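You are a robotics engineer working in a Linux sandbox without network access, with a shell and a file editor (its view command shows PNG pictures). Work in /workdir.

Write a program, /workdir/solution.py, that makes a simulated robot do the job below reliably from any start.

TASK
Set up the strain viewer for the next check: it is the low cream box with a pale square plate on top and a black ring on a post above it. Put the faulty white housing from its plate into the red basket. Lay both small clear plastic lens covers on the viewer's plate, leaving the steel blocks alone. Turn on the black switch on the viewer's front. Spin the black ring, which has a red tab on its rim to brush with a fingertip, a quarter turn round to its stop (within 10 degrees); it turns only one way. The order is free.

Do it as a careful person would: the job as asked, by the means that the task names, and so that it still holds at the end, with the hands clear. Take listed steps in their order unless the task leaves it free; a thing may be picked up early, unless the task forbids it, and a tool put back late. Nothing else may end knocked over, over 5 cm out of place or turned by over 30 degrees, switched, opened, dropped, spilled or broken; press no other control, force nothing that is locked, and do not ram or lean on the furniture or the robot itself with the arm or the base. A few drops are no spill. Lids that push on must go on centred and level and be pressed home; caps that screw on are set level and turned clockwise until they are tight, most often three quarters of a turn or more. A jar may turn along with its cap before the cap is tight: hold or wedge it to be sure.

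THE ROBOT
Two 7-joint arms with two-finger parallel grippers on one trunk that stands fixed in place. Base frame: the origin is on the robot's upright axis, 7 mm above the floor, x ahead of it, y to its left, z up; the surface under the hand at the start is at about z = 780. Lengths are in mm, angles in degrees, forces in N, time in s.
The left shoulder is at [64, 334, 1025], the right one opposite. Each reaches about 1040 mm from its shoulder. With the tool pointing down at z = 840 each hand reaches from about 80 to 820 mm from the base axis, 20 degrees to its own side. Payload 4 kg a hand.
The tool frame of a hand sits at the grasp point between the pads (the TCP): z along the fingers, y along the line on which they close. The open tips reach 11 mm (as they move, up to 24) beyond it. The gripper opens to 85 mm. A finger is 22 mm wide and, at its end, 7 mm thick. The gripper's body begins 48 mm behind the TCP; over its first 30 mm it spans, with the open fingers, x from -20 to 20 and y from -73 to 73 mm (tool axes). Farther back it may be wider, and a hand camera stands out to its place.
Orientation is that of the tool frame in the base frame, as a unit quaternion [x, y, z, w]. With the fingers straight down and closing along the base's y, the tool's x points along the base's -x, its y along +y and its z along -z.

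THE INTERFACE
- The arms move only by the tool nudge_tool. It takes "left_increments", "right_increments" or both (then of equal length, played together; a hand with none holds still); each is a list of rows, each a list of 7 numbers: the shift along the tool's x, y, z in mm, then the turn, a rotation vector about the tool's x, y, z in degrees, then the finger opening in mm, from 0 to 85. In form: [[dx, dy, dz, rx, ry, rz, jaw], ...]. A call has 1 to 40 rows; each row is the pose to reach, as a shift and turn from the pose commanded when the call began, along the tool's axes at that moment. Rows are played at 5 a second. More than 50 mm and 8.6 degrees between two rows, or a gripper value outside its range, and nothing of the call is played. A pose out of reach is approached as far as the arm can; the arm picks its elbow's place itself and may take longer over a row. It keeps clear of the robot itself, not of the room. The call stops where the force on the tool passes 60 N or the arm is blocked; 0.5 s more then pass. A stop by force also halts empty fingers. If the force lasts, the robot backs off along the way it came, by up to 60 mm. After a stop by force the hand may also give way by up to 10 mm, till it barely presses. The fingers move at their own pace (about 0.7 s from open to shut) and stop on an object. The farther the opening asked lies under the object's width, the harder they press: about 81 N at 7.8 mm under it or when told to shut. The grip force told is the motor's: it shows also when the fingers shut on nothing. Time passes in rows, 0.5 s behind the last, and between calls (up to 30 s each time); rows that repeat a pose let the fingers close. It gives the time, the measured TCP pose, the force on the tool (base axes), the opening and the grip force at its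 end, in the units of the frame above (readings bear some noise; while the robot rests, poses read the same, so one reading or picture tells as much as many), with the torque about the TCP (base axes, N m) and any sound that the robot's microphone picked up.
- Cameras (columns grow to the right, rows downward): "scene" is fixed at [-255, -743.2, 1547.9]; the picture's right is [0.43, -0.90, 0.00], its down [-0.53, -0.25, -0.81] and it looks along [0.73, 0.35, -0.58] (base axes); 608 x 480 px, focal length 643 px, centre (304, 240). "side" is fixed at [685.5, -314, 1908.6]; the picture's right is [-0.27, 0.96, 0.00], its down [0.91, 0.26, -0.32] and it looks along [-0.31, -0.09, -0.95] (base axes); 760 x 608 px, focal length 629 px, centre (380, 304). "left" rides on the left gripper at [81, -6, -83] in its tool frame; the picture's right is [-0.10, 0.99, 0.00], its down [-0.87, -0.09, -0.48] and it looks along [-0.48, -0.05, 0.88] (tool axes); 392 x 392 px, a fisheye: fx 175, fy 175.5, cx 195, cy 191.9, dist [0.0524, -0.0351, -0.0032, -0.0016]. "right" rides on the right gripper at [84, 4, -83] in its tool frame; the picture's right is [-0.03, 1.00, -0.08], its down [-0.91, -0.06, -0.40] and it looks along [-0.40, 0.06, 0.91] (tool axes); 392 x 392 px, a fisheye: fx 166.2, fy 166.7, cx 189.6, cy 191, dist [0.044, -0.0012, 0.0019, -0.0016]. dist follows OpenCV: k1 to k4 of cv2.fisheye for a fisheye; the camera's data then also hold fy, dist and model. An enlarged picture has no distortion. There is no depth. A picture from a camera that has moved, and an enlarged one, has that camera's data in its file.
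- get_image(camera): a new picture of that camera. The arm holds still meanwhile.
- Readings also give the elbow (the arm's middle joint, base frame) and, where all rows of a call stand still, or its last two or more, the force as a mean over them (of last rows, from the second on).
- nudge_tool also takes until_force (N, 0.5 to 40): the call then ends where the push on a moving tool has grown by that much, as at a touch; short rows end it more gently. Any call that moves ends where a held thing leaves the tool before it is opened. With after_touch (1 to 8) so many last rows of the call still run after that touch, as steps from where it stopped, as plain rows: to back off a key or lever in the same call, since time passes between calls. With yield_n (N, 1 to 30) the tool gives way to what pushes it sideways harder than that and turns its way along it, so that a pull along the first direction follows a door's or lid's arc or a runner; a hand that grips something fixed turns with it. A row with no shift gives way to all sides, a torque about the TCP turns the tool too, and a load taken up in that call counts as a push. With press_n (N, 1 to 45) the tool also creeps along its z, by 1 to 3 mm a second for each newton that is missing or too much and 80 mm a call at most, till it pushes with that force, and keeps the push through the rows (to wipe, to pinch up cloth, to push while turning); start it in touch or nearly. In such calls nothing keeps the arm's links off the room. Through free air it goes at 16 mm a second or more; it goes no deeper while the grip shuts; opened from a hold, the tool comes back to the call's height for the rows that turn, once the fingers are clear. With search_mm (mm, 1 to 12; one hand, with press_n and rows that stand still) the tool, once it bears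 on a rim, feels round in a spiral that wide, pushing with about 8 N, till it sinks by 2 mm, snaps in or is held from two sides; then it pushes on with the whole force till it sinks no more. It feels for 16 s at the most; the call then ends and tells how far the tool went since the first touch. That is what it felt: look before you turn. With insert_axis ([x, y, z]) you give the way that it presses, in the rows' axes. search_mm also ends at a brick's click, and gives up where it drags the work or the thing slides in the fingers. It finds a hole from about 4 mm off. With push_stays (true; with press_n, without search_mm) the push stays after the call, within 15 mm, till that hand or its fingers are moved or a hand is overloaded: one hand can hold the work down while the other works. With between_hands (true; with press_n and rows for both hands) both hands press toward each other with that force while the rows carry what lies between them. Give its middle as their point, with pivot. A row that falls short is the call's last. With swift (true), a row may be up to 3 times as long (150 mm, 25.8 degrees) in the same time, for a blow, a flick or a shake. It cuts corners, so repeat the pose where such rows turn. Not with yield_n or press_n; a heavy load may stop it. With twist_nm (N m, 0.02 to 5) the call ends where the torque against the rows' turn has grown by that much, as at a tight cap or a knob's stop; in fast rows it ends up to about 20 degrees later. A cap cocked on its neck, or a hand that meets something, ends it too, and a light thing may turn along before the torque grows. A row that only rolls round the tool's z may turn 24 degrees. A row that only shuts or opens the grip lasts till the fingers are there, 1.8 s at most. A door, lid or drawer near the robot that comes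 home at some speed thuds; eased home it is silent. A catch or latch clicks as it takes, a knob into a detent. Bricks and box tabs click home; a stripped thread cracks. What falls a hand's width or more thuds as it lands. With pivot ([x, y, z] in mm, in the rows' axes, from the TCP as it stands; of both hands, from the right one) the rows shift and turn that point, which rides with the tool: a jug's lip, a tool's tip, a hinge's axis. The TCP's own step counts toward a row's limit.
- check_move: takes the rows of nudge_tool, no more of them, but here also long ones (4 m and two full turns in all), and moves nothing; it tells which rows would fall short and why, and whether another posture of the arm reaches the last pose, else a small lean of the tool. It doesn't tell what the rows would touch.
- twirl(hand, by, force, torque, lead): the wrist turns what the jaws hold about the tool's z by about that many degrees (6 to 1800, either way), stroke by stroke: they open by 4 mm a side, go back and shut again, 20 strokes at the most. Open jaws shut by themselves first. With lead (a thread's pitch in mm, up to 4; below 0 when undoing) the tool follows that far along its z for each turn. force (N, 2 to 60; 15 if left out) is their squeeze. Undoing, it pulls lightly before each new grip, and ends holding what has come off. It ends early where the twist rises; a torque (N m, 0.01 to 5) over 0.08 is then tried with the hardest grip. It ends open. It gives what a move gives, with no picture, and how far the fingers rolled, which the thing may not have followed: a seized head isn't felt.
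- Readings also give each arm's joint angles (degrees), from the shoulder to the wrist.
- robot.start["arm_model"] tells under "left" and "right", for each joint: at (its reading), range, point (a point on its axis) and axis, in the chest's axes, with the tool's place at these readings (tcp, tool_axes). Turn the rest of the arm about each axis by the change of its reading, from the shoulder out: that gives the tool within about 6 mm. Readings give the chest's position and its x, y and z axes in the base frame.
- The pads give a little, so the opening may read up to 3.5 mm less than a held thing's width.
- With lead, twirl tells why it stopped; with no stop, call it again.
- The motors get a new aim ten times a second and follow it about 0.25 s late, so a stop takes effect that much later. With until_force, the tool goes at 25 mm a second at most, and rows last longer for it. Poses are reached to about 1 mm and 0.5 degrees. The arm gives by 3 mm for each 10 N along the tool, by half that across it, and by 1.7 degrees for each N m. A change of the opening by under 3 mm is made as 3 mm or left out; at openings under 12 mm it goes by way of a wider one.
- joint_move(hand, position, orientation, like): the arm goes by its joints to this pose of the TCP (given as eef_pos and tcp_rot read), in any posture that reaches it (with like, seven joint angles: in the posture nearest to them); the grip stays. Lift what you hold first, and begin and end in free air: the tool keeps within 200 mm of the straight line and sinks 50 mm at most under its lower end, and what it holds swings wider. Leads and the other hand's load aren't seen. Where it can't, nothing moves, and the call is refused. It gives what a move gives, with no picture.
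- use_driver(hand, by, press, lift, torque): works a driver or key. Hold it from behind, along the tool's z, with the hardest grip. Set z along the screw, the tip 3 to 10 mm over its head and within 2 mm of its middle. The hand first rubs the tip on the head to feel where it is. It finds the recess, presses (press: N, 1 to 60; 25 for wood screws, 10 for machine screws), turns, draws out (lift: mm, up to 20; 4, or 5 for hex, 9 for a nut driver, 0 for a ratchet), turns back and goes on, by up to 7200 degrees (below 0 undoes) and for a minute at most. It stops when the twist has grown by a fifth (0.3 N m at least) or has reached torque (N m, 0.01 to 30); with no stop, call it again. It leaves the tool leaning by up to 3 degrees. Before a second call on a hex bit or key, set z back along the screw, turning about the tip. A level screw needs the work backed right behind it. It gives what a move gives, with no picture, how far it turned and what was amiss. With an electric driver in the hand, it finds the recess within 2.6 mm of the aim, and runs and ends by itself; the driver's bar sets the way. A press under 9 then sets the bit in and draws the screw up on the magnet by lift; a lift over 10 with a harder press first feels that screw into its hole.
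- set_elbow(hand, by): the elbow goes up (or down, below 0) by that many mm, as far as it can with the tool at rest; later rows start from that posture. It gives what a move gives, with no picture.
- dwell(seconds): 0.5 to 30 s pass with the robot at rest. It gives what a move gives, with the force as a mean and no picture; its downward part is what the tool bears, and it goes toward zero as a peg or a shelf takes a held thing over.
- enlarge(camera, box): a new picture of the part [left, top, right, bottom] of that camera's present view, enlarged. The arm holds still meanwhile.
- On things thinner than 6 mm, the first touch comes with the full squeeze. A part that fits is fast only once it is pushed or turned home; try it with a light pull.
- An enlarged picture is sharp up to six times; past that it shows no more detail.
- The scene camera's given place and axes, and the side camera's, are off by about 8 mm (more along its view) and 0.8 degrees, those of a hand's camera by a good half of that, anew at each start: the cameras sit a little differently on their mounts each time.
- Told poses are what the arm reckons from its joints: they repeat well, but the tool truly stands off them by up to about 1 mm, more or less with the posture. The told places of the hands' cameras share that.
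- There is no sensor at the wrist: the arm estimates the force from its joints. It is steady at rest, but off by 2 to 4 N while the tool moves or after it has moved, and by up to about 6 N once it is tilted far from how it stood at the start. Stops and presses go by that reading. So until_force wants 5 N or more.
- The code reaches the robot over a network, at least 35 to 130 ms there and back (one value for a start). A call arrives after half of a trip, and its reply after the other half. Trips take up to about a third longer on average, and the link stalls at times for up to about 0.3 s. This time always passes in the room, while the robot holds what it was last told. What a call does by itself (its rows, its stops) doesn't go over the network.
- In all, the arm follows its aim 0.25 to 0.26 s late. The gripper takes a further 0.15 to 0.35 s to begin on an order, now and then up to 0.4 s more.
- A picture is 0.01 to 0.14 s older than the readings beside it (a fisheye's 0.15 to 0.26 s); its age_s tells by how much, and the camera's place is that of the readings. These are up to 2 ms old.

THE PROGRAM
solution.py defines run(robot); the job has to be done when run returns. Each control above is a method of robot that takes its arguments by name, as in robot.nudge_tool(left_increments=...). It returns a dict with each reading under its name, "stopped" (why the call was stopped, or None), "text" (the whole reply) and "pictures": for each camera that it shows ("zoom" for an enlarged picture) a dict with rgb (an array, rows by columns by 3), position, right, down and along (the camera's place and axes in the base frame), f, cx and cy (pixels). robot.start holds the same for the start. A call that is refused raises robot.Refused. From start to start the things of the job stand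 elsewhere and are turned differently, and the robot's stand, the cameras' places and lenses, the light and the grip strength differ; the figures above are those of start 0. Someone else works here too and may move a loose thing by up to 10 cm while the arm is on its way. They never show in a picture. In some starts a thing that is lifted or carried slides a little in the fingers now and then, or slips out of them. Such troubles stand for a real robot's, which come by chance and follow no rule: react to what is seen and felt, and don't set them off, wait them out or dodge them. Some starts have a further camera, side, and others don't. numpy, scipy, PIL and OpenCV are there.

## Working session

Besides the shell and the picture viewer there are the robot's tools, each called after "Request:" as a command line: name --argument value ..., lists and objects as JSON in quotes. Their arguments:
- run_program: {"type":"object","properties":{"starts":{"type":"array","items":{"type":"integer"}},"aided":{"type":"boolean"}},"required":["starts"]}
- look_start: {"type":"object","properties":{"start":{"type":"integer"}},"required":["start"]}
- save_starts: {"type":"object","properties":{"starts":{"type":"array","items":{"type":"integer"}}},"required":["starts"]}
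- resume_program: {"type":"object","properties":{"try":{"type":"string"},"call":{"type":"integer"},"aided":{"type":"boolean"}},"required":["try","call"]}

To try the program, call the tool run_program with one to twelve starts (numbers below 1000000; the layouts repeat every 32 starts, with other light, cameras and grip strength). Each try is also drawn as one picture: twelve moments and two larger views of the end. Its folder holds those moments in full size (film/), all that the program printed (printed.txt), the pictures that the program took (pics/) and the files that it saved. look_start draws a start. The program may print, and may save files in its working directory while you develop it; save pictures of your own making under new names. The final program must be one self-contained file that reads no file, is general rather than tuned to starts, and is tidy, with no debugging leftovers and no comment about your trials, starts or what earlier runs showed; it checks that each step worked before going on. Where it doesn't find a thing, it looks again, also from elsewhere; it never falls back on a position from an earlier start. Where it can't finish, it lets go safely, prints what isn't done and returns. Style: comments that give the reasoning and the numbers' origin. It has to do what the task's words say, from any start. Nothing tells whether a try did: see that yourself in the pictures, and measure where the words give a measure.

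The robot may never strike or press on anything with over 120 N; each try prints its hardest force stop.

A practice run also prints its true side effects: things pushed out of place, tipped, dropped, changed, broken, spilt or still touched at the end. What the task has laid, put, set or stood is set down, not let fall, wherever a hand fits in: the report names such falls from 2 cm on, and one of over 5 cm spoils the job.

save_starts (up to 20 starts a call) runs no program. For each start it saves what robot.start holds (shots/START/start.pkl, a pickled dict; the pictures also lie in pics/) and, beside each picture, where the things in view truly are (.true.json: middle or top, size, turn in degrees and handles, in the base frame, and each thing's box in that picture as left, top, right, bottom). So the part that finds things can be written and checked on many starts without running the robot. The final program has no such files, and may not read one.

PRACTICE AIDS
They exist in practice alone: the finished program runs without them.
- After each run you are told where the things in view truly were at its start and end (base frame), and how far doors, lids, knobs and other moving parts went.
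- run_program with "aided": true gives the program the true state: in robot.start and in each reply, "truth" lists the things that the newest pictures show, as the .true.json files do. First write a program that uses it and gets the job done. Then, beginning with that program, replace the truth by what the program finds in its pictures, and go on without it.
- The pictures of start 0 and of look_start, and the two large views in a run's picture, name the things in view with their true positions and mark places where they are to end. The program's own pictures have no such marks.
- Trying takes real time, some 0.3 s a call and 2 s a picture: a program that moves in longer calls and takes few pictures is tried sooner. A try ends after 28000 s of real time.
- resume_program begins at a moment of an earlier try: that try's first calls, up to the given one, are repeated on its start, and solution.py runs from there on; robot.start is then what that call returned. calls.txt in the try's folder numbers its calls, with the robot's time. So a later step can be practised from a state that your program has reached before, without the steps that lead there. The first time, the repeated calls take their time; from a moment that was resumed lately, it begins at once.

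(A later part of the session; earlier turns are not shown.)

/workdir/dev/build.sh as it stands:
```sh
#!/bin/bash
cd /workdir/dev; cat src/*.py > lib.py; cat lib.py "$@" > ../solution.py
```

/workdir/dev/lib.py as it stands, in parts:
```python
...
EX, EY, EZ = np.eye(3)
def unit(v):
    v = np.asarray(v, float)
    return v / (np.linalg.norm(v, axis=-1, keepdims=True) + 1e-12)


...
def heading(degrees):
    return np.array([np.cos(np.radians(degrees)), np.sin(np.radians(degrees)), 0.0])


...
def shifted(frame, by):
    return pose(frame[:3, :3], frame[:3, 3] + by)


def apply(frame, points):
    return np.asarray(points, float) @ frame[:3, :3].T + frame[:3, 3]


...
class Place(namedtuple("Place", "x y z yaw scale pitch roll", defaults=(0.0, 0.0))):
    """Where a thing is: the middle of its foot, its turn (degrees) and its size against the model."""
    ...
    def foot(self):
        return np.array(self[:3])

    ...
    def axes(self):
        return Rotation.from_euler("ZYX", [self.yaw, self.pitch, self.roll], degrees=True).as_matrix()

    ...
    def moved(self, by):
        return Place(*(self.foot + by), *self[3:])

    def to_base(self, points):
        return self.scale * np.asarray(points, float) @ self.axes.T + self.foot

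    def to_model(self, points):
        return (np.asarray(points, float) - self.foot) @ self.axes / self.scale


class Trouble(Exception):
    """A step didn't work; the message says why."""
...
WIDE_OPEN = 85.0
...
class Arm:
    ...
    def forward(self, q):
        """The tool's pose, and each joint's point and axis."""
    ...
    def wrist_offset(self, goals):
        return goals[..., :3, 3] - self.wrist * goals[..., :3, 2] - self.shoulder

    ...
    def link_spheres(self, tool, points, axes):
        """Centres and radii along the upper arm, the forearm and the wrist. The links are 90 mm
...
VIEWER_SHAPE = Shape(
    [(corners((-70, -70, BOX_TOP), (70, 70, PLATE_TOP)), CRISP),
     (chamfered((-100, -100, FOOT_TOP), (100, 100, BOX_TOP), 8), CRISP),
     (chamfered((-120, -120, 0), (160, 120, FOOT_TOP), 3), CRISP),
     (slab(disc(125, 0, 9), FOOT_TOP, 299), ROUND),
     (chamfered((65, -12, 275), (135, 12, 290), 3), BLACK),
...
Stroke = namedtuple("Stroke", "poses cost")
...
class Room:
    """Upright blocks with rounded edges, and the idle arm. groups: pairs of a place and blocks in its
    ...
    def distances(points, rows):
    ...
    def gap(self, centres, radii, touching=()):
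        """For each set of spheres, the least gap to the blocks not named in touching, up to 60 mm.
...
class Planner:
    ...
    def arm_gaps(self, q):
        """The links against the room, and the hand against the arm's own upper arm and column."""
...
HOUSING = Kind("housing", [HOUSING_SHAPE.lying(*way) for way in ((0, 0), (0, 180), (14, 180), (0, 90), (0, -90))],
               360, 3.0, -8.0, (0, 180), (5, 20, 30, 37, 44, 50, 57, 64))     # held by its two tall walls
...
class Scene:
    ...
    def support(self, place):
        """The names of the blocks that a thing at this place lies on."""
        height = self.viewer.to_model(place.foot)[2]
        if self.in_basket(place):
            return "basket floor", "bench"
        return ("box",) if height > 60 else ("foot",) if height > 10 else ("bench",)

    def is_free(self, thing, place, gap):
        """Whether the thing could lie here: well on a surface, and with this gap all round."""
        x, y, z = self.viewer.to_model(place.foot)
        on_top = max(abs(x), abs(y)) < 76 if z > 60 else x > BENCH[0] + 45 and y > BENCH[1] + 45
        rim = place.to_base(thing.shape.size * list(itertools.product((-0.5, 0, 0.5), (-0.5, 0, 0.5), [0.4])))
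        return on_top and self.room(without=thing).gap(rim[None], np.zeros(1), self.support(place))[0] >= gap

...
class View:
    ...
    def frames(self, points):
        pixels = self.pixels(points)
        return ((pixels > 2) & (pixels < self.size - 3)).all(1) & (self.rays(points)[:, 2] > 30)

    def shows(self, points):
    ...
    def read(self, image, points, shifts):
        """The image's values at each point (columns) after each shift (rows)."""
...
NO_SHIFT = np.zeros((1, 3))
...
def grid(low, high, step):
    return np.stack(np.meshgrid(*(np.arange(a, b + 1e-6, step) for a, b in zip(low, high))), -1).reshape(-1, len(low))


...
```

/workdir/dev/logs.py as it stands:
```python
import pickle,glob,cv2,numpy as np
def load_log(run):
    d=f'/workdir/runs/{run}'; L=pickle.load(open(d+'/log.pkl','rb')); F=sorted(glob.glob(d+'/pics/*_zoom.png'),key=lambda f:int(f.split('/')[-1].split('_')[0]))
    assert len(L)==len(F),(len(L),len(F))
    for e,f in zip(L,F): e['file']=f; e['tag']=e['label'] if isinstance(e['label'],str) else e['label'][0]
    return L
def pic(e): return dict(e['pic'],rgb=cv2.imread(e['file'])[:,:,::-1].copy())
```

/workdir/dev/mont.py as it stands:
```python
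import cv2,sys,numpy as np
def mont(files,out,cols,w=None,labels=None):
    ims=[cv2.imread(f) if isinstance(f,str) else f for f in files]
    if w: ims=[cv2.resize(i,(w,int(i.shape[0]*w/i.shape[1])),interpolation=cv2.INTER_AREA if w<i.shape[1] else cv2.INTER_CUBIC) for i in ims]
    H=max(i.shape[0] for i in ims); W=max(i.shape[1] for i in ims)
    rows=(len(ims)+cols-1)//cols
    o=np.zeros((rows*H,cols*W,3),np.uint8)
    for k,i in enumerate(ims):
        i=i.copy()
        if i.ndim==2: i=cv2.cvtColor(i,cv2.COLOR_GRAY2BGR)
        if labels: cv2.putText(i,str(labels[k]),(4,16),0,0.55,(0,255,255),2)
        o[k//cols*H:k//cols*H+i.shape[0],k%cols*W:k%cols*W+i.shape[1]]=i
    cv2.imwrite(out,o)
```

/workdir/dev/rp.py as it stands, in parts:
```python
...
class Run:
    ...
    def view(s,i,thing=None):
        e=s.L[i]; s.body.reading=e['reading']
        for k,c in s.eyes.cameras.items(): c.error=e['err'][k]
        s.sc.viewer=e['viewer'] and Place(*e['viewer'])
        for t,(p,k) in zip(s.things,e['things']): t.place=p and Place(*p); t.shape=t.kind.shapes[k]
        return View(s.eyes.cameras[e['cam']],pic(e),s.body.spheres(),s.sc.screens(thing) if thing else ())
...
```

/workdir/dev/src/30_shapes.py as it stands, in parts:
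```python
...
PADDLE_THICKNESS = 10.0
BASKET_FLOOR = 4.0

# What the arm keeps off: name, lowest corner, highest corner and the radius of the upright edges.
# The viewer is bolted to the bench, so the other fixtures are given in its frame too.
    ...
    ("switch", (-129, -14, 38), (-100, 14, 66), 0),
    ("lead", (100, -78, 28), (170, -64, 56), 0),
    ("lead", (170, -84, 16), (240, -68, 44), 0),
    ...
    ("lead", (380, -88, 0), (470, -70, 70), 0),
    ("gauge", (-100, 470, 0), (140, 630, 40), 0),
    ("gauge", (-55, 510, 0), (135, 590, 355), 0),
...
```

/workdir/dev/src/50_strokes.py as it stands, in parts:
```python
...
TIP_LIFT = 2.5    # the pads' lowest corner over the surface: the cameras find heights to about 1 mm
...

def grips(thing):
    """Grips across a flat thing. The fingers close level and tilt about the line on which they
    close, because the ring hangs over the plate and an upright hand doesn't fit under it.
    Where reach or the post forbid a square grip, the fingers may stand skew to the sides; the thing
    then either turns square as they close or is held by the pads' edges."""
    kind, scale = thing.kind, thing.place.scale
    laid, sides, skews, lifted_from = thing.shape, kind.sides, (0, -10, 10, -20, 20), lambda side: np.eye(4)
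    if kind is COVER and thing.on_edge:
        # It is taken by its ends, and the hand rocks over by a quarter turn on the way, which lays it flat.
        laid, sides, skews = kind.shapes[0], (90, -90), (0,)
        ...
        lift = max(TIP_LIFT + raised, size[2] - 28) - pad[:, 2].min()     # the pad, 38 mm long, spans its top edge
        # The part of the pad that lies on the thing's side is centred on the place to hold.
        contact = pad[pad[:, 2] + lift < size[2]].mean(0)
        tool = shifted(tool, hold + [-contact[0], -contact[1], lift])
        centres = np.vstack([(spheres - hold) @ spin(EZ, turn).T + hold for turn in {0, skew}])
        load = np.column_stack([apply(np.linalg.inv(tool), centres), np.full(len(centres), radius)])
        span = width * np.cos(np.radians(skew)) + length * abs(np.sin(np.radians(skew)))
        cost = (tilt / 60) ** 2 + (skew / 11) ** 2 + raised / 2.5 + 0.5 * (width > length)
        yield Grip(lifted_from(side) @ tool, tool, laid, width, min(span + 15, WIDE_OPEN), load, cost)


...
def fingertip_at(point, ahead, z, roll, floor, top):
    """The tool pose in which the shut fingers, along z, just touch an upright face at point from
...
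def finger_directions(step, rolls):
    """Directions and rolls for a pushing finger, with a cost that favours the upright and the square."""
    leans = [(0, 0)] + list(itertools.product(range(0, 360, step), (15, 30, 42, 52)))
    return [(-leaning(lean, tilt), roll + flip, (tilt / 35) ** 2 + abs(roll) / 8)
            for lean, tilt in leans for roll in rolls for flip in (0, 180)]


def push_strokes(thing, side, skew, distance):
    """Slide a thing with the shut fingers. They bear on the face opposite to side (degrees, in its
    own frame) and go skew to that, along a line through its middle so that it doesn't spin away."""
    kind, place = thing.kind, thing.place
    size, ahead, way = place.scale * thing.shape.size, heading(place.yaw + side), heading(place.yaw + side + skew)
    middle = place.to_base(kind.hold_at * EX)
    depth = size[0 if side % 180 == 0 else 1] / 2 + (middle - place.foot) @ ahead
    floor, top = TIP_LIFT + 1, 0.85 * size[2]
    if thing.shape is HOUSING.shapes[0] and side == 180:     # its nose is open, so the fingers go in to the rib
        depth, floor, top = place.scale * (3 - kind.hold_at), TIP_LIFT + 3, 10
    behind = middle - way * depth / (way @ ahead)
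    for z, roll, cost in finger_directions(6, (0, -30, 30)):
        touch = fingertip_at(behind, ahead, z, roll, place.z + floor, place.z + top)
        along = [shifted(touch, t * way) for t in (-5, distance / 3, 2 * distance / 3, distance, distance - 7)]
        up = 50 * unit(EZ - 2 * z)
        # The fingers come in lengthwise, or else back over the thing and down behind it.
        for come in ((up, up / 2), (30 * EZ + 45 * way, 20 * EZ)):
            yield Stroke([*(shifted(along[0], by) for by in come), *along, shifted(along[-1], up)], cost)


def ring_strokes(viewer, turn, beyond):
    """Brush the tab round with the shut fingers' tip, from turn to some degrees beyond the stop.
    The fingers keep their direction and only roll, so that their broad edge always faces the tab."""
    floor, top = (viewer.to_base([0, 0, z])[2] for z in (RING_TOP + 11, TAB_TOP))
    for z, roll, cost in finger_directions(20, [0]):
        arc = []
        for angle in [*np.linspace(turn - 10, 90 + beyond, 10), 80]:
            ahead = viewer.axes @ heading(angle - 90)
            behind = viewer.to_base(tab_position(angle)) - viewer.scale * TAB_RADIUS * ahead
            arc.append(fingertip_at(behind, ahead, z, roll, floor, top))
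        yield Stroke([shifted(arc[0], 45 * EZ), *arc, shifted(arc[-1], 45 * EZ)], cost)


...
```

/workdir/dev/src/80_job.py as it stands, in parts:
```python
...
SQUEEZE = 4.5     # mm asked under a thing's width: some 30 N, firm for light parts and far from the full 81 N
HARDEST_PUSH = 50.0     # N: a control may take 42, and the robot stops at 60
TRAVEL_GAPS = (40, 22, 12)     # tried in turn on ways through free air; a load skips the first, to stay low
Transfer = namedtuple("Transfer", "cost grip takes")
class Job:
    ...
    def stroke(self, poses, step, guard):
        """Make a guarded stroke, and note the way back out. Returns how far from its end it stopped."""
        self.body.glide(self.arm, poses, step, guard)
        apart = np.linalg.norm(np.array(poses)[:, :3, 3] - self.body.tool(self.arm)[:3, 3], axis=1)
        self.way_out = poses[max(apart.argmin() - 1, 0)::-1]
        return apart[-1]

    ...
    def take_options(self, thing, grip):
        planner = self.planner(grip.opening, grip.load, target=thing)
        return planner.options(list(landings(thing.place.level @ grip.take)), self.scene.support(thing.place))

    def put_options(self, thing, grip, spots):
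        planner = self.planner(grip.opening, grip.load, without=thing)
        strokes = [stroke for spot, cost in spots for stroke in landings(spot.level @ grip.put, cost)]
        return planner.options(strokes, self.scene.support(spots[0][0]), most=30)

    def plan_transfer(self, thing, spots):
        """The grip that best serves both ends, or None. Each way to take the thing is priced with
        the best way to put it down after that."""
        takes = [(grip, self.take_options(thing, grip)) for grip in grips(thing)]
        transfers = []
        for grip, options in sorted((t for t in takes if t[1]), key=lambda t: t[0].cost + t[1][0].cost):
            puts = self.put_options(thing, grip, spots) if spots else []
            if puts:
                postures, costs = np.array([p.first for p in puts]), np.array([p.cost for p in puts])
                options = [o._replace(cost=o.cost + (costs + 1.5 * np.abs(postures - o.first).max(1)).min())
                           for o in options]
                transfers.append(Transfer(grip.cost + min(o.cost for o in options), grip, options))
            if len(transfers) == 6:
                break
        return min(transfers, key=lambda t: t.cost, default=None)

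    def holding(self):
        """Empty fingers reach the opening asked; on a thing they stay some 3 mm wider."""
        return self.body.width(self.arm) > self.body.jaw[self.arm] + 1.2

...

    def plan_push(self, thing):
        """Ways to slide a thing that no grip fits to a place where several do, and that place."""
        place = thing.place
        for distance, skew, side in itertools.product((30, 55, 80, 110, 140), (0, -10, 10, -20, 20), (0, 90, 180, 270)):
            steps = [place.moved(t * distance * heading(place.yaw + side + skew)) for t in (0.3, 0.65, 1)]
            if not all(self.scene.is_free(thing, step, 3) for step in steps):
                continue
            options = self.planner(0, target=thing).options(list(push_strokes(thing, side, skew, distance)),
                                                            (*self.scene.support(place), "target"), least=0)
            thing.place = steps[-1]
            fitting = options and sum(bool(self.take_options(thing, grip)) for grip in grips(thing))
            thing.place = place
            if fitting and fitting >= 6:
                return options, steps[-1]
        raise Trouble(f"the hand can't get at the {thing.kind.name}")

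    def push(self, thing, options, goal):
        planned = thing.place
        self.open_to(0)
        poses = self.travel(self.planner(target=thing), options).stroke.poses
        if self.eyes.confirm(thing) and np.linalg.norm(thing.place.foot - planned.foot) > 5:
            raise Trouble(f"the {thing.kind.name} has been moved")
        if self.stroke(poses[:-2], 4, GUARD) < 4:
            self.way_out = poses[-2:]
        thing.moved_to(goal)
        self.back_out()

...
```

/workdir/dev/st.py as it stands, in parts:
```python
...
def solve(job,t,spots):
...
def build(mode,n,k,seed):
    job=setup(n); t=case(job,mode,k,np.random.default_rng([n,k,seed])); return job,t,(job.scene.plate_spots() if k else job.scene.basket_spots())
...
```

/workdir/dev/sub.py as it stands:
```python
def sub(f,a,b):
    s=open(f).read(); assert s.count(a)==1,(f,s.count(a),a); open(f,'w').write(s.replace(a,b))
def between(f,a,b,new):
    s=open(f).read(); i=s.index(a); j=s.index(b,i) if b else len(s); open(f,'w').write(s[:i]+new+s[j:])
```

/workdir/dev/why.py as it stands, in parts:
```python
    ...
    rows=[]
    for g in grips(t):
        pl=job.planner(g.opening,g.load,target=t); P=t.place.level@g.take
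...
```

```bash
cd /workdir/dev; cat sub.py; cat > e1.py <<'EOF'
from sub import *
f='src/50_strokes.py'
between(f,'def push_strokes(','def ring_strokes(','''def push_strokes(thing, side, skew, distance):
    """Slide a thing toward side (degrees, in its own frame) with the shut fingers. They may go skew to
    the face that they bear on, but always along a line through its middle, so that it doesn't spin away."""
    kind, place = thing.kind, thing.place
    size, ahead, way = place.scale * thing.shape.size, heading(place.yaw + side), heading(place.yaw + side + skew)
    middle, half = place.to_base(kind.hold_at * EX), size[0 if side % 180 == 0 else 1] / 2
    # A face is given by how far ahead of the foot's middle it lies, and how low the fingers may go there.
    outside, inside = (-half, TIP_LIFT + 1), (half - WALL, RIB_TOP + 1)
    faces = [outside]
    if thing.shape is HOUSING.shapes[0]:     # it can be drawn by a wall's inner face; its nose has no wall
        faces = {0: [outside], 180: [inside]}.get(side, [outside, inside])
    for (offset, floor), (z, roll, cost) in itertools.product(faces, finger_directions(10, range(-60, 91, 30))):
        point = middle + way * (offset - (middle - place.foot) @ ahead) / (way @ ahead)
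        touch = fingertip_at(point, ahead, z, roll, place.z + floor, place.z + size[2] - 1)
        along = [shifted(touch, t * way) for t in (-5, distance / 3, 2 * distance / 3, distance, distance - 5)]
        up = 50 * unit(EZ - 2 * z)
        # The fingers come in lengthwise, or else back over the thing and down behind it.
        for come in ((up, up / 2), (30 * EZ + 45 * way, 20 * EZ)):
            yield Stroke([*(shifted(along[0], by) for by in come), *along, shifted(along[-1], up)], cost)


''')
sub(f,"(tilt / 35) ** 2 + abs(roll) / 8)","(tilt / 35) ** 2 + abs(roll) / 60 + 2 * (roll % 90 > 0))")
sub(f,"def grips(thing):\n    \"\"\"Grips across a flat thing. The fingers","def grips(thing, play):\n    \"\"\"Grips across a flat thing, opened play mm wider than it. The fingers")
sub(f,"min(span + 15, WIDE_OPEN)","min(span + play, WIDE_OPEN)")
sub('src/30_shapes.py',"BASKET_FLOOR = 4.0\n","BASKET_FLOOR = 4.0\nWALL, RIB_TOP = 3.0, 10.0     # the housing's wall thickness, and the height of the rib across its floor\n")
f='src/80_job.py'
between(f,'    def plan_transfer(','    def holding(','''    def plan_transfer(self, thing, spots):
        """The grip that best serves both ends, or None. Each way to take the thing is priced with
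        the best way to put it down after that."""
        for play in JAW_PLAYS if spots else ():
            takes = [(grip, self.take_options(thing, grip)) for grip in grips(thing, play)]
            transfers = []
            for grip, options in sorted((t for t in takes if t[1]), key=lambda t: t[0].cost + t[1][0].cost):
                if len(transfers) < 6 and (puts := self.put_options(thing, grip, spots)):
                    postures, costs = np.array([p.first for p in puts]), np.array([p.cost for p in puts])
                    options = [o._replace(cost=o.cost + (costs + 1.5 * np.abs(postures - o.first).max(1)).min())
                               for o in options]
                    transfers.append(Transfer(grip.cost + min(o.cost for o in options), grip, options))
            if transfers:
                return min(transfers, key=lambda t: t.cost)
        return None

''')
between(f,'    def plan_push(','    def push(','''    def plan_push(self, thing):
        """Ways to slide a thing that no grip fits, and where it gets to: the nearest place at which
        several grips fit, or else the one with the most grips, the most room and the least reach."""
        place, pushes, barred = thing.place, [], set()
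        planner, touching = self.planner(0, target=thing), (*self.scene.support(place), "target")
        for distance, skew, side in itertools.product((30, 55, 80, 110, 140), (0, -10, 10, -20, 20), (0, 90, 180, 270)):
            steps = [place.moved(t * distance * heading(place.yaw + side + skew)) for t in (0.3, 0.65, 1)]
            free = (skew, side) not in barred and all(self.scene.is_free(thing, step, 2) for step in steps)
            options = free and planner.options(list(push_strokes(thing, side, skew, distance)), touching, least=0)
            if not options:
                barred.add((skew, side))
                continue
            thing.place = goal = steps[-1]
            fitting = sum(bool(self.take_options(thing, grip)) for grip in grips(thing, JAW_PLAYS[0]))
            thing.place = place
            if fitting >= 6:
                return options, goal
            room = planner.room.gap(goal.foot[None, None] + 30 * EZ, np.zeros(1), touching)[0]
            pushes.append((100 * fitting + 2 * room - np.linalg.norm(goal.foot - self.arm.shoulder), options, goal))
        if not pushes:
            raise Trouble(f"the hand can't get at the {thing.kind.name}")
        return max(pushes, key=lambda push: push[0])[1:]

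''')
sub(f,"HARDEST_PUSH = 50.0","JAW_PLAYS = (15, 8)     # mm by which the fingers open wider than a thing; the second only where it is cramped\nHARDEST_PUSH = 50.0")
EOF
cp -r src src_015; python3 e1.py; ./build.sh dbg.py; sed -i 's/grips(t)/grips(t,8)/' why.py
cat > one.py <<'EOF'
import sys
a=sys.argv[1:]; sys.argv=['x']; exec(open('st.py').read().split("if __name__")[0])
for spec in a:
    mode,n,k,seed=spec.split(':'); job,t,spots=build(mode,int(n),int(k),int(seed)); sc=job.scene
    pp=job.plan_push
    def plan(t):
        o,g=pp(t); P=o[0].stroke.poses[2]; z=-sc.viewer.axes.T@P[:3,2]; w=unit(g.foot-t.place.foot)
        print('   push',sc.viewer.to_model(t.place.foot).round(),'->',sc.viewer.to_model(g.foot).round(),len(o),f'cost {o[0].cost:.1f} lean {np.degrees(np.arctan2(z[1],z[0])):.0f} tilt {np.degrees(np.arccos(z[2])):.0f} y.w {P[:3,1]@w:.2f} z {P[2,3]-t.place.z:.0f}'); return o,g
    job.plan_push=plan
    t0=time.time(); print(spec,solve(job,t,spots),round(time.time()-t0),flush=True)
EOF
export OMP_NUM_THREADS=1 OPENBLAS_NUM_THREADS=1; (python3 one.py same:7:2:0 same:7:2:1 same:7:2:2 move:7:2:0 move:10:2:0 > o1.txt 2>&1 &); python3 one.py fall:7:0:0 fall:14:2:0 fall:18:2:0 fall:2:0:0; cat o1.txt
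```

```text
def sub(f,a,b):
    s=open(f).read(); assert s.count(a)==1,(f,s.count(a),a); open(f,'w').write(s.replace(a,b))
def between(f,a,b,new):
    s=open(f).read(); i=s.index(a); j=s.index(b,i) if b else len(s); open(f,'w').write(s[:i]+new+s[j:])
   push [ 217. -247.    0.] -> [ 103. -235.    0.] 52 cost 9.5 lean 166 tilt 52 y.w 0.02 z 28
   push [ 103. -235.    0.] -> [  47. -249.    0.] 836 cost 3.0 lean 166 tilt 30 y.w 0.90 z 30
fall:7:0:0 ppT 77
   push [ 207. -127.    0.] -> [ 178. -111.    0.] 420 cost 6.1 lean -165 tilt 42 y.w 0.88 z 30
fall:14:2:0 pX 16
   push [ 121. -112.   14.] -> [ 151. -106.   14.] 989 cost 3.9 lean -161 tilt 42 y.w -0.67 z 28
fall:18:2:0 pX 15
   push [ 188. -199.    0.] -> [ 246. -151.    0.] 156 cost 4.6 lean -168 tilt 30 y.w -0.34 z 31
fall:2:0:0 pT 75
   push [191. -16.  -0.] -> [192. -47.  -0.] 495 cost 3.1 lean 106 tilt 42 y.w 0.76 z 28
   push [192. -47.  -0.] -> [192. -79.  -0.] 25 cost 6.4 lean 106 tilt 52 y.w 0.65 z 27
same:7:2:0 ppX 26
   push [191. -17.  -0.] -> [193. -48.  -0.] 443 cost 3.2 lean 106 tilt 42 y.w 0.76 z 28
   push [193. -48.  -0.] -> [194. -80.  -0.] 48 cost 7.8 lean 106 tilt 52 y.w 0.64 z 27
same:7:2:1 ppX 26
   push [191. -15.  -0.] -> [198.  43.  -0.] 34 cost 11.7 lean 96 tilt 52 y.w -0.16 z 29
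   push [198.  43.  -0.] -> [195. 100.  -0.] 1468 cost 2.7 lean 116 tilt 30 y.w -0.89 z 30
same:7:2:2 ppT 32
move:7:2:0 X 6
   push [183. -19.   0.] -> [188. -50.   0.] 914 cost 4.3 lean 89 tilt 30 y.w -0.87 z 29
   push [188. -50.   0.] -> [187. -81.   0.] 800 cost 3.9 lean 59 tilt 30 y.w 0.88 z 31
move:10:2:0 ppX 41
```

```bash
cd /workdir/dev; cat > why2.py <<'EOF'
import sys,collections
a=sys.argv[1:]; sys.argv=['x']; exec(open('st.py').read().split("if __name__")[0])
def blockers(room,c,r,touch=()):
    d=Room.distances(c,room.rows)-r[:,None]+1e3*np.array([n in touch for n in room.names]); i,j=np.unravel_index(d.argmin(),d.shape); return d.min(),f'{room.names[j]}:{i}:{d.min():.0f}'
for spec in a:
    mode,n,k,seed,side=spec.split(':'); job,t,spots=build(mode,int(n),int(k),int(seed)); sc=job.scene; arm=job.arm
    print(spec,sc.viewer.to_model(t.place.foot).round(),round(t.place.yaw-sc.viewer.yaw))
    rows=[]; pl=job.planner(0,target=t); touch=(*sc.support(t.place),'target')
    for skew in (0,-10,10,-20,20):
      print(skew,[sc.is_free(t,t.place.moved(d*heading(t.place.yaw+int(side)+skew)),2) for d in (9,20,30)])
      for st in list(push_strokes(t,int(side),skew,30))[::2]:
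        P=st.poses[2]
        reach=np.linalg.norm(arm.wrist_offset(P))-(arm.upper+arm.fore-3)
        if reach>0: continue
        tips,ts=blockers(pl.room,apply(P,pl.fingers[:,:3]),pl.fingers[:,3],touch); body,bs=blockers(pl.room,apply(P,pl.body[:,:3]),pl.body[:,3])
        if min(tips,body)<-12: continue
        z=-sc.viewer.axes.T@P[:3,2]; y=sc.viewer.axes.T@P[:3,1]; s=f'skew {skew} lean {np.degrees(np.arctan2(z[1],z[0])):.0f} tilt {np.degrees(np.arccos(z[2])):.0f} y {np.degrees(np.arctan2(y[1],y[0])):.0f} reach {reach:.0f} tips {ts} body {bs}'; ag=-50
        q,_=arm.postures(P[None])
        if len(q):
            G=np.min(pl.arm_gaps(q),axis=0); ag=G.max(); c,r=arm.link_spheres(*arm.forward(q[G.argmax()])); s+=' arm '+blockers(pl.room,c[0],r)[1]
        rows.append((min(-reach,tips,body,ag),s))
    for m,s in sorted(rows)[::-1][:14]: print('  ',round(m),s)
EOF
export OMP_NUM_THREADS=1 OPENBLAS_NUM_THREADS=1; python3 why2.py same:7:2:0:90 move:7:2:0:90 move:10:2:0:180
```

```text
same:7:2:0:90 [191. -16.  -0.] 1
0 [np.True_, np.True_, np.True_]
-10 [np.True_, np.True_, np.True_]
10 [np.True_, np.False_, np.False_]
-20 [np.True_, np.True_, np.True_]
20 [np.False_, np.False_, np.False_]
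   -1 skew 20 lean 106 tilt 42 y -132 reach -25 tips lead:4:-1 body post:14:3 arm post:13:68
   -1 skew -20 lean 96 tilt 42 y -129 reach -4 tips lead:4:-1 body post:14:4 arm post:13:63
   -1 skew -10 lean 96 tilt 52 y -20 reach -5 tips lead:0:-1 body post:33:0 arm box:13:62
   -1 skew 0 lean 96 tilt 52 y -20 reach -1 tips lead:0:-1 body post:33:4 arm box:13:64
   -1 skew -10 lean 96 tilt 42 y -129 reach -0 tips lead:4:-1 body post:14:4 arm post:13:60
   -1 skew 10 lean 106 tilt 42 y -132 reach -29 tips lead:4:-1 body post:14:2 arm post:13:67
   -1 skew 0 lean 106 tilt 42 y -132 reach -33 tips lead:4:-1 body post:12:-1 arm post:13:67
   -1 skew 20 lean 106 tilt 52 y -140 reach -42 tips lead:4:-1 body post:9:3 arm box:13:63
   -1 skew -20 lean 96 tilt 42 y 157 reach -1 tips lead:16:1 body post:6:-1 arm post:13:64
   -2 skew 10 lean 106 tilt 52 y -140 reach -46 tips lead:4:-2 body post:9:-1 arm box:13:62
   -2 skew 20 lean 106 tilt 42 y 23 reach -28 tips lead:12:1 body post:26:-2 arm post:13:71
   -2 skew 20 lean 106 tilt 42 y -157 reach -28 tips lead:4:1 body post:4:-2 arm post:13:71
   -2 skew 10 lean 106 tilt 30 y 27 reach -4 tips lead:12:1 body post:30:-2 arm post:12:43
   -2 skew 10 lean 106 tilt 30 y -153 reach -4 tips lead:4:1 body post:12:-2 arm post:12:43
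move:7:2:0:90 [197. -66.   0.] 2
0 [np.True_, np.True_, np.True_]
-10 [np.True_, np.True_, np.True_]
10 [np.True_, np.True_, np.True_]
-20 [np.True_, np.True_, np.True_]
20 [np.True_, np.False_, np.False_]
   3 skew 10 lean -164 tilt 42 y -178 reach -20 tips lead:12:4 body box:12:3 arm ring:10:25
   3 skew 20 lean -164 tilt 42 y -178 reach -17 tips lead:12:4 body box:12:3 arm ring:10:25
   2 skew -10 lean -164 tilt 42 y 2 reach -26 tips lead:4:4 body box:26:2 arm ring:10:25
   1 skew 0 lean -164 tilt 42 y -178 reach -23 tips lead:12:4 body box:14:1 arm ring:10:25
   1 skew 0 lean -164 tilt 42 y 2 reach -23 tips lead:4:4 body post:50:1 arm ring:10:25
   0 skew -20 lean -164 tilt 42 y 2 reach -29 tips lead:4:4 body box:28:0 arm ring:10:26
   0 skew 10 lean -164 tilt 42 y 2 reach -20 tips lead:4:4 body post:50:-0 arm ring:10:25
   0 skew 20 lean -164 tilt 42 y 2 reach -17 tips lead:4:4 body post:50:-0 arm ring:10:25
   -1 skew -10 lean -154 tilt 52 y -74 reach -4 tips lead:21:5 body lead:22:-1 arm ring:8:62
   -1 skew 0 lean -154 tilt 52 y -74 reach -1 tips lead:21:5 body lead:22:-1 arm ring:8:66
   -1 skew -20 lean -154 tilt 52 y -74 reach -7 tips lead:21:5 body lead:22:-1 arm ring:8:65
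   -2 skew -10 lean -164 tilt 42 y -178 reach -26 tips lead:12:4 body box:14:-2 arm ring:10:25
   -2 skew -10 lean -154 tilt 52 y 2 reach -7 tips lead:4:5 body foot:21:-2 arm ring:8:65
   -2 skew 0 lean -154 tilt 52 y 2 reach -4 tips lead:4:5 body foot:21:-2 arm ring:8:62
move:10:2:0:180 [183. -19.   0.] -82
0 [np.False_, np.False_, np.False_]
-10 [np.True_, np.True_, np.True_]
10 [np.False_, np.False_, np.False_]
-20 [np.True_, np.True_, np.True_]
20 [np.False_, np.False_, np.False_]
   -3 skew 20 lean 89 tilt 15 y 8 reach -64 tips lead:13:-3 body lead:21:-1 arm post:9:20
   -3 skew 20 lean 89 tilt 15 y -172 reach -64 tips lead:5:-3 body lead:5:-1 arm post:9:20
   -3 skew 20 lean 79 tilt 15 y 8 reach -49 tips lead:13:-3 body lead:21:2 arm post:12:30
   -3 skew 20 lean 79 tilt 15 y -172 reach -49 tips lead:5:-3 body lead:5:2 arm post:12:30
   -3 skew 20 lean 99 tilt 15 y 8 reach -77 tips lead:13:-3 body lead:21:-3 arm post:12:9
   -3 skew 20 lean 99 tilt 15 y -172 reach -77 tips lead:5:-3 body lead:5:-3 arm post:12:9
   -3 skew 20 lean 69 tilt 15 y 8 reach -35 tips lead:13:-3 body lead:21:3 arm post:9:33
   -3 skew 20 lean 69 tilt 15 y -172 reach -35 tips lead:5:-3 body lead:5:3 arm post:9:33
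   -3 skew 20 lean 59 tilt 15 y 8 reach -21 tips lead:13:-3 body lead:0:4 arm post:9:33
   -3 skew 20 lean 59 tilt 15 y -172 reach -21 tips lead:5:-3 body lead:20:4 arm post:9:33
   -3 skew 20 lean 49 tilt 15 y 8 reach -6 tips lead:13:-3 body lead:0:3 arm post:8:19
   -3 skew 20 lean 49 tilt 15 y -172 reach -6 tips lead:5:-3 body lead:20:3 arm post:8:19
   -4 skew 20 lean 99 tilt 30 y 8 reach -114 tips lead:0:-4 body post:26:5 arm post:12:47
   -4 skew 20 lean 99 tilt 30 y -172 reach -114 tips lead:16:-4 body post:4:5 arm post:12:47
```

```bash
cd /workdir/dev; cat rp.py; python3 rp.py 015_start71:32,53,54,55,61,62,63 015_start67:28
```

```text
"""replay helpers for logs of the camera-driven program"""
from vt import *
SH=[*HOUSING.shapes,*COVER.shapes,BASKET_SHAPE,VIEWER_SHAPE,TAB_SHAPE,SWITCH_SHAPE]
class Run:
    def __init__(s,run):
        d=glob.glob(f'/workdir/runs/{run}')[0]; D=pickle.load(open(d+'/log.pkl','rb')); s.L=D['log']; s.start=D['start']; s.name=run
        F=sorted(glob.glob(d+'/pics/*_zoom.png'),key=lambda f:int(f.split('/')[-1].split('_')[0]))
        for e,f in zip(s.L,F): e['file']=f
        s.body=Body(s); s.eyes=Eyes(s.body); s.sc=s.eyes.scene; s.sc.doubt=0; s.things=[s.sc.basket,s.sc.housing,*s.sc.covers]
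    def view(s,i,thing=None):
        e=s.L[i]; s.body.reading=e['reading']
        for k,c in s.eyes.cameras.items(): c.error=e['err'][k]
        s.sc.viewer=e['viewer'] and Place(*e['viewer'])
        for t,(p,k) in zip(s.things,e['things']): t.place=p and Place(*p); t.shape=t.kind.shapes[k]
        return View(s.eyes.cameras[e['cam']],pic(e),s.body.spheres(),s.sc.screens(thing) if thing else ())
    def show(s,i,size=380):
        v=s.view(i); b=s.L[i].get('best')
        return draw(v,[(SH[b[1]],Place(*b[2]))] if b else [],size,f'{s.name[9:]}/{i} {b[0] if b else 0:.2f}')
if __name__=='__main__':
    I=[]
    for a in sys.argv[1:]:
        run,idx=a.split(':'); r=Run(run); I+=[r.show(int(i)) for i in idx.split(',')]
    mont(I,'m1.png',4)
```

View /workdir/dev/m1.png

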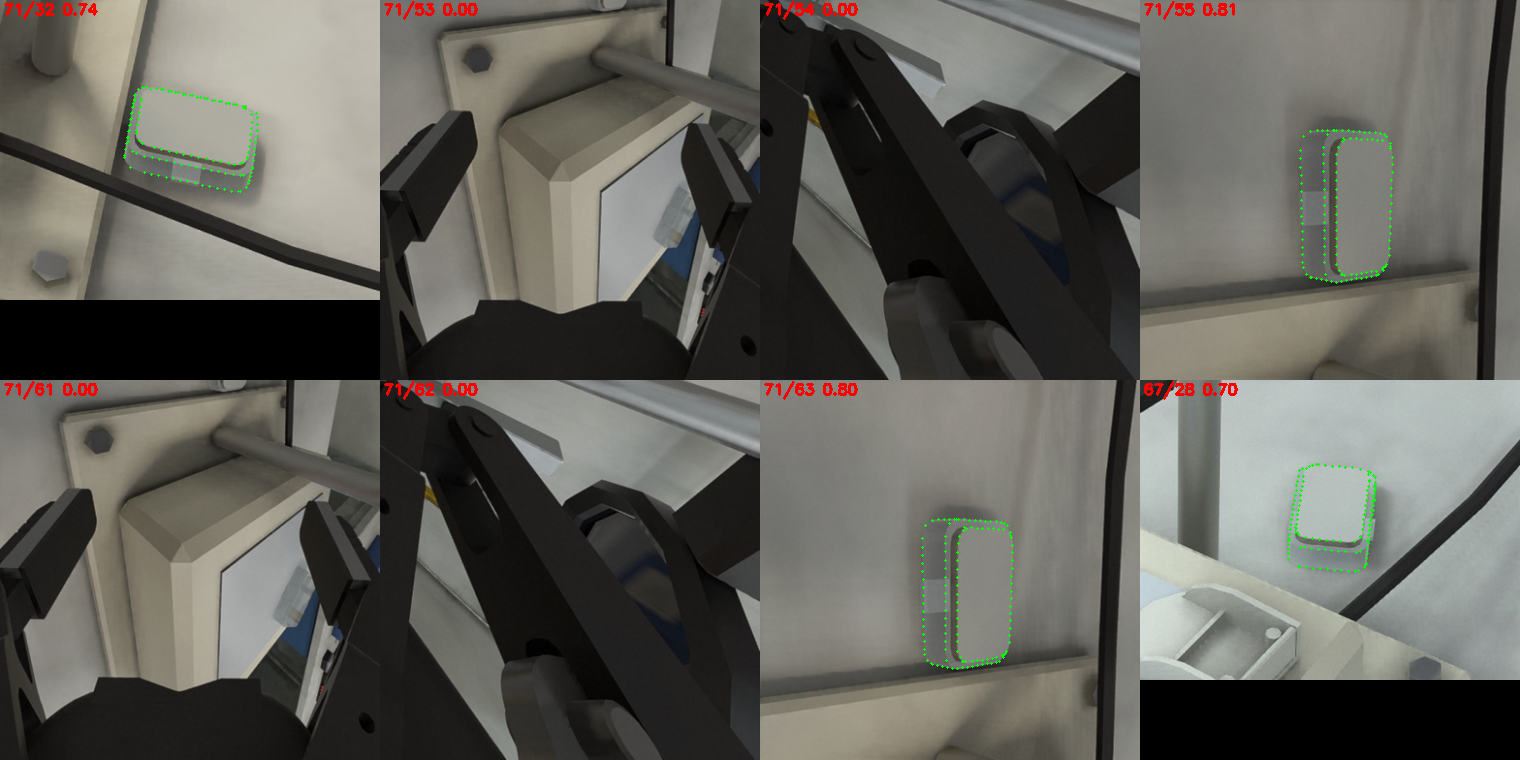

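```bash
cd /workdir/dev; cat vt.py
```

```text
"""vision test helpers"""
import sys,time,json,glob,os,pickle
from truths import truth,start
from logs import load_log,pic
from mont import mont
exec(open('lib.py').read())
RUNS=['007_start%d'%i for i in range(1,7)]+['013_start%d'%i for i in (7,25,27,22,33,37,8,9,15,21,29,32)]
def true_viewer(T):
    s=T['reject basket']['size'][0]/236; st=T['strain viewer stage']
    return Place(*st['top'][:2],st['top'][2]-92*s,st['yaw']+90,s)
def true_place(T,n):
    d=T[n]; return Place(*d['centre'][:2],d['foot_top_z'][0],d['yaw'],true_viewer(T).scale)
class R0:
    def __init__(s,n): s.start=start(n)
def rig(n):
    body=Body(R0(n)); arms={a.hand:a for a in body.arms}
    return body,{k:Camera(k,p,arms.get(k)) for k,p in body.reading['pictures'].items()}
def robot_spheres(body,reading):
    return np.vstack([a.outline(reading,np.vstack([finger_spheres(w:=min(reading[a.hand+'_width'],85)),body_spheres(w,a.camera)])) for a in body.arms])
def draw(v,pairs,size=None,text=None):
    im=np.ascontiguousarray(v.rgb[:,:,::-1].astype(np.uint8)); k=size/im.shape[1] if size else 1
    im=cv2.resize(im,None,fx=k,fy=k,interpolation=cv2.INTER_AREA if k<1 else cv2.INTER_CUBIC)
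    for (sh,p),c in zip(pairs,[(0,255,0),(255,0,255),(255,128,0),(0,0,255)]*9):
        P,_=v.outline(sh,p,int(80+sh.size.max()*1.5)); ok=v.shows(P)
        for u,o in zip((v.pixels(P)+.5)*k,ok):
            if abs(u).max()<5000: cv2.circle(im,(int(u[0]),int(u[1])),1 if o else 0,c,-1)
    if text: cv2.putText(im,text,(3,14),0,.5,(0,0,255),2)
    return im
def wrap(a,p=360): return (a+p/2)%p-p/2
def pmap(f,L):
    import multiprocessing as mp
    cv2.setNumThreads(1)
    with mp.get_context('fork').Pool(2) as p:
        for r in p.imap(f,L): yield r
np.set_printoptions(precision=2,suppress=True,linewidth=200)
```

```bash
cd /workdir/dev; cat > lead.py <<'EOF'
from rp import *
X=np.arange(105,470,15.); YZ=grid((-100,0),(-50,90),0.5); acc={}
for grp in ([64,65,66,67,68,71],[69,70,75,76,77,79]):
  num=np.zeros((len(X),len(YZ))); den=num+0
  for n in grp:
    r=Run(f'015_start{n}'); last=r.L[-1]; V=Place(*last['viewer'])
    for i in range(2,min(len(r.L),95)):
        v=r.view(i); v.camera.error=last['err'][v.camera.name]; v.screens=[(VIEWER_SHAPE,V)]
        for j,x in enumerate(X):
            if not v.shows(V.to_base([[x,-75,45],[x,-70,20],[x,-80,25]])).all(): continue
            P=V.to_base(np.column_stack([np.full(len(YZ),x),YZ])); ok=v.frames(P)
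            num[j]+=v.read(v.tones,P,NO_SHIFT)[0][:,0]*ok; den[j]+=ok
  s=num/(den+1)
  for j,x in enumerate(X):
    m=s[j]>0.85*s[j].max()
    if m.any(): acc.setdefault(x,[]).append(f'{YZ[m].mean(0)} ptp {np.ptp(YZ[m],axis=0)} {s[j].max():.2f} n{den[j].max():.0f}')
for x in acc: print(x,*acc[x],sep=' | ')
EOF
export OMP_NUM_THREADS=1 OPENBLAS_NUM_THREADS=1; python3 lead.py
```

```text
105.0 | [-64.57  33.56] ptp [28.5 53. ] 0.95 n19 | [-71.84  45.72] ptp [16. 13.] 0.92 n12
120.0 | [-71.37  45.78] ptp [5.  7.5] 0.98 n48 | [-69.44  45.  ] ptp [9. 9.] 0.97 n32
135.0 | [-71.28  43.8 ] ptp [7.5 7.5] 0.96 n82 | [-70.72  43.52] ptp [8.5 9. ] 0.97 n29
150.0 | [-71.96  41.53] ptp [8. 9.] 0.97 n79 | [-71.55  41.35] ptp [7.5 9.5] 0.93 n27
165.0 | [-72.58  38.83] ptp [7.5 9. ] 0.97 n95 | [-72.62  39.02] ptp [6.5 9. ] 0.96 n50
180.0 | [-74.    37.22] ptp [6.  7.5] 0.97 n107 | [-73.47  37.25] ptp [6.  8.5] 0.97 n67
195.0 | [-74.85  35.56] ptp [6.5 8. ] 0.95 n109 | [-74.65  35.39] ptp [6.  9.5] 0.96 n88
210.0 | [-75.86  33.6 ] ptp [6.  7.5] 0.94 n120 | [-75.56  33.3 ] ptp [6.  7.5] 0.94 n66
225.0 | [-76.78  31.52] ptp [6. 8.] 0.91 n111 | [-76.67  31.45] ptp [6.5 7.5] 0.91 n65
240.0 | [-77.77  29.93] ptp [5.5 8.5] 0.91 n104 | [-77.53  29.79] ptp [6. 8.] 0.89 n60
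255.0 | [-78.3   29.62] ptp [5.5 9. ] 0.91 n99 | [-77.99  29.6 ] ptp [5.5 7. ] 0.87 n58
270.0 | [-78.78  29.51] ptp [5.5 8.5] 0.87 n86 | [-78.45  29.64] ptp [5.5 7. ] 0.85 n52
285.0 | [-79.43  29.29] ptp [5. 8.] 0.87 n79 | [-79.07  29.54] ptp [5. 7.] 0.84 n52
300.0 | [-79.81  29.21] ptp [5.5 8.5] 0.85 n77 | [-79.36  29.19] ptp [5.  7.5] 0.84 n57
315.0 | [-79.51  31.51] ptp [5. 9.] 0.85 n76 | [-79.4   32.34] ptp [ 5.5 11. ] 0.82 n65
330.0 | [-79.06  34.7 ] ptp [5.  9.5] 0.84 n76 | [-78.89  35.89] ptp [ 5. 14.] 0.84 n83
345.0 | [-78.66  37.93] ptp [5. 9.] 0.81 n74 | [-78.44  38.24] ptp [ 5.5 11. ] 0.86 n76
360.0 | [-78.14  41.26] ptp [5.  9.5] 0.83 n69 | [-77.88  41.14] ptp [ 5.5 12.5] 0.86 n74
375.0 | [-77.06  46.08] ptp [5.5 9.5] 0.84 n65 | [-77.02  46.16] ptp [ 5. 12.] 0.88 n70
390.0 | [-76.22  51.08] ptp [ 5. 10.] 0.83 n62 | [-75.76  50.59] ptp [ 5.  12.5] 0.84 n61
405.0 | [-75.14  56.39] ptp [ 5.5 10. ] 0.80 n62 | [-74.84  55.64] ptp [ 5.5 11.5] 0.81 n49
420.0 | [-74.12  61.35] ptp [5.  9.5] 0.80 n58 | [-73.57  60.92] ptp [ 5.5 12. ] 0.79 n49
435.0 | [-73.03  66.39] ptp [ 5. 10.] 0.78 n57 | [-72.53  66.62] ptp [ 5.5 13.5] 0.79 n49
450.0 | [-71.96  71.64] ptp [5. 9.] 0.80 n57 | [-71.72  71.36] ptp [ 5.5 13.5] 0.80 n49
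465.0 | [-70.97  76.05] ptp [ 6. 10.] 0.77 n55 | [-70.8   75.12] ptp [ 5.5 11. ] 0.81 n48
```

```bash
cd /workdir/dev; cat > e2.py <<'EOF'
from sub import *
f='src/30_shapes.py'
between(f,'    ("lead", (100, -78','    ("gauge", (-100','''    *(("lead", np.minimum(a, b) - 3.3, np.maximum(a, b) + 3.3, 0) for a, b in zip(LEAD, LEAD[1:])),
''')
sub(f,"BASKET_FLOOR = 4.0\n","""LEAD = [(100, -70, 48), (135, -71, 44), (160, -72, 40), (180, -74, 37), (200, -75, 35), (220, -76, 32),
        (240, -78, 30), (303, -80, 29), (360, -78, 41), (415, -74, 60), (470, -70, 78)]     # 6.6 mm thick
BASKET_FLOOR = 4.0
""")
sub('src/80_job.py',"self.scene.is_free(thing, step, 2)","self.scene.is_free(thing, step, -2)")
EOF
python3 e2.py; ./build.sh dbg.py
export OMP_NUM_THREADS=1 OPENBLAS_NUM_THREADS=1; python3 one.py same:7:2:0 same:7:2:1 same:7:2:2 move:7:2:0 move:10:2:0 > o1.txt 2>&1 & python3 one.py same:7:2:3 same:7:2:4 fall:14:2:0 fall:18:2:0 same:25:2:0 same:25:2:1; wait; cat o1.txt
```

```text
   push [191. -15.  -0.] -> [188. 132.  -0.] 51 cost 9.9 lean 96 tilt 52 y.w -0.31 z 29
same:7:2:3 pT 28
   push [190. -16.  -0.] -> [185. 131.  -0.] 34 cost 10.1 lean 96 tilt 52 y.w -0.31 z 29
   push [185. 131.  -0.] -> [216. 132.  -0.] 698 cost 5.4 lean 106 tilt 30 y.w -0.86 z 31
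same:7:2:4 ppT 31
   push [ 207. -127.    0.] -> [ 142. -184.    0.] 72 cost 10.3 lean -155 tilt 52 y.w 0.27 z 28
fall:14:2:0 pT 36
   push [ 121. -112.   14.] -> [ 151. -106.   14.] 989 cost 3.9 lean -161 tilt 42 y.w -0.67 z 28
   push [ 151. -106.   14.] -> [144. -75.  14.] 20 cost 10.2 lean -171 tilt 30 y.w -0.74 z 31
fall:18:2:0 ppX 52
same:25:2:0 T 6
same:25:2:1 T 6
   push [191. -16.  -0.] -> [189. 131.  -0.] 51 cost 10.1 lean 96 tilt 52 y.w -0.31 z 28
same:7:2:0 pT 26
   push [191. -17.  -0.] -> [198.  40.  -0.] 34 cost 10.9 lean 96 tilt 52 y.w -0.16 z 29
   push [198.  40.  -0.] -> [196.  98.  -0.] 1456 cost 2.7 lean 116 tilt 30 y.w -0.89 z 30
same:7:2:1 ppT 40
   push [191. -15.  -0.] -> [198.  43.  -0.] 34 cost 9.9 lean 96 tilt 52 y.w -0.16 z 29
   push [198.  43.  -0.] -> [195. 100.  -0.] 1468 cost 2.7 lean 116 tilt 30 y.w -0.89 z 30
same:7:2:2 ppT 39
move:7:2:0 X 8
   push [183. -19.   0.] -> [186.  64.   0.] 135 cost 8.4 lean 69 tilt 42 y.w -0.24 z 29
move:10:2:0 prT 44
```

```bash
cd /workdir/dev; export OMP_NUM_THREADS=1 OPENBLAS_NUM_THREADS=1; python3 -m cProfile -s cumtime one.py same:7:2:1 | head -40
```

```text
   push [191. -17.  -0.] -> [198.  40.  -0.] 34 cost 10.9 lean 96 tilt 52 y.w -0.16 z 29
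   push [198.  40.  -0.] -> [196.  98.  -0.] 1456 cost 2.7 lean 116 tilt 30 y.w -0.89 z 30
same:7:2:1 ppT 52
         45707795 function calls (45692203 primitive calls) in 52.546 seconds

   Ordered by: cumulative time

   ncalls  tottime  percall  cumtime  percall filename:lineno(function)
    433/1    0.031    0.000   52.604   52.604 {built-in method builtins.exec}
        1    0.000    0.000   52.604   52.604 one.py:1(<module>)
        1    0.002    0.002   52.109   52.109 <string>:22(solve)
        2    0.005    0.003   42.583   21.291 one.py:6(plan)
        2    0.062    0.031   42.576   21.288 <string>:1752(plan_push)
     8120    0.055    0.000   25.013    0.003 <string>:1649(take_options)
       20    0.002    0.000   19.116    0.956 {built-in method builtins.sum}
     5620    0.016    0.000   19.115    0.003 <string>:1765(<genexpr>)
     8163    0.377    0.000   17.448    0.002 <string>:538(options)
     8128    0.040    0.000   15.657    0.002 <string>:1504(planner)
   125316    1.169    0.000   12.405    0.000 <string>:820(push_strokes)
    39240    1.066    0.000   11.475    0.000 <string>:480(gap)
    13852    0.082    0.000   11.226    0.001 <string>:515(hand_gaps)
     8294    0.094    0.000   11.184    0.001 <string>:658(room)
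     8294    3.374    0.000   10.872    0.001 <string>:455(__init__)
        5    0.010    0.002    9.477    1.895 <string>:1658(plan_transfer)
    62640    1.092    0.000    8.134    0.000 <string>:800(fingertip_at)
    98251    4.372    0.000    7.494    0.000 <string>:468(distances)
   205423    2.135    0.000    7.017    0.000 numeric.py:1556(cross)
   381791    1.051    0.000    5.533    0.000 <string>:92(to_base)
     9838    2.212    0.000    4.896    0.000 <string>:170(forward)
   616409    1.167    0.000    4.419    0.000 numeric.py:1482(moveaxis)
   398557    3.418    0.000    4.360    0.000 <string>:80(axes)
     8129    0.134    0.000    3.768    0.000 <string>:247(outline)
    70760    0.143    0.000    3.179    0.000 <string>:47(tool_pose)
  1145492    3.143    0.000    3.143    0.000 {method 'reduce' of 'numpy.ufunc' objects}
   196502    3.060    0.000    3.060    0.000 <string>:474(corner)
     8149    0.620    0.000    2.943    0.000 <string>:749(grips)
    43480    0.555    0.000    2.753    0.000 <string>:785(landings)
  1232818    1.748    0.000    2.743    0.000 numeric.py:1420(normalize_axis_tuple)
   933720    0.929    0.000    2.729    0.000 <string>:56(shifted)
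      329    0.228    0.001    2.420    0.007 <string>:182(follow)
```

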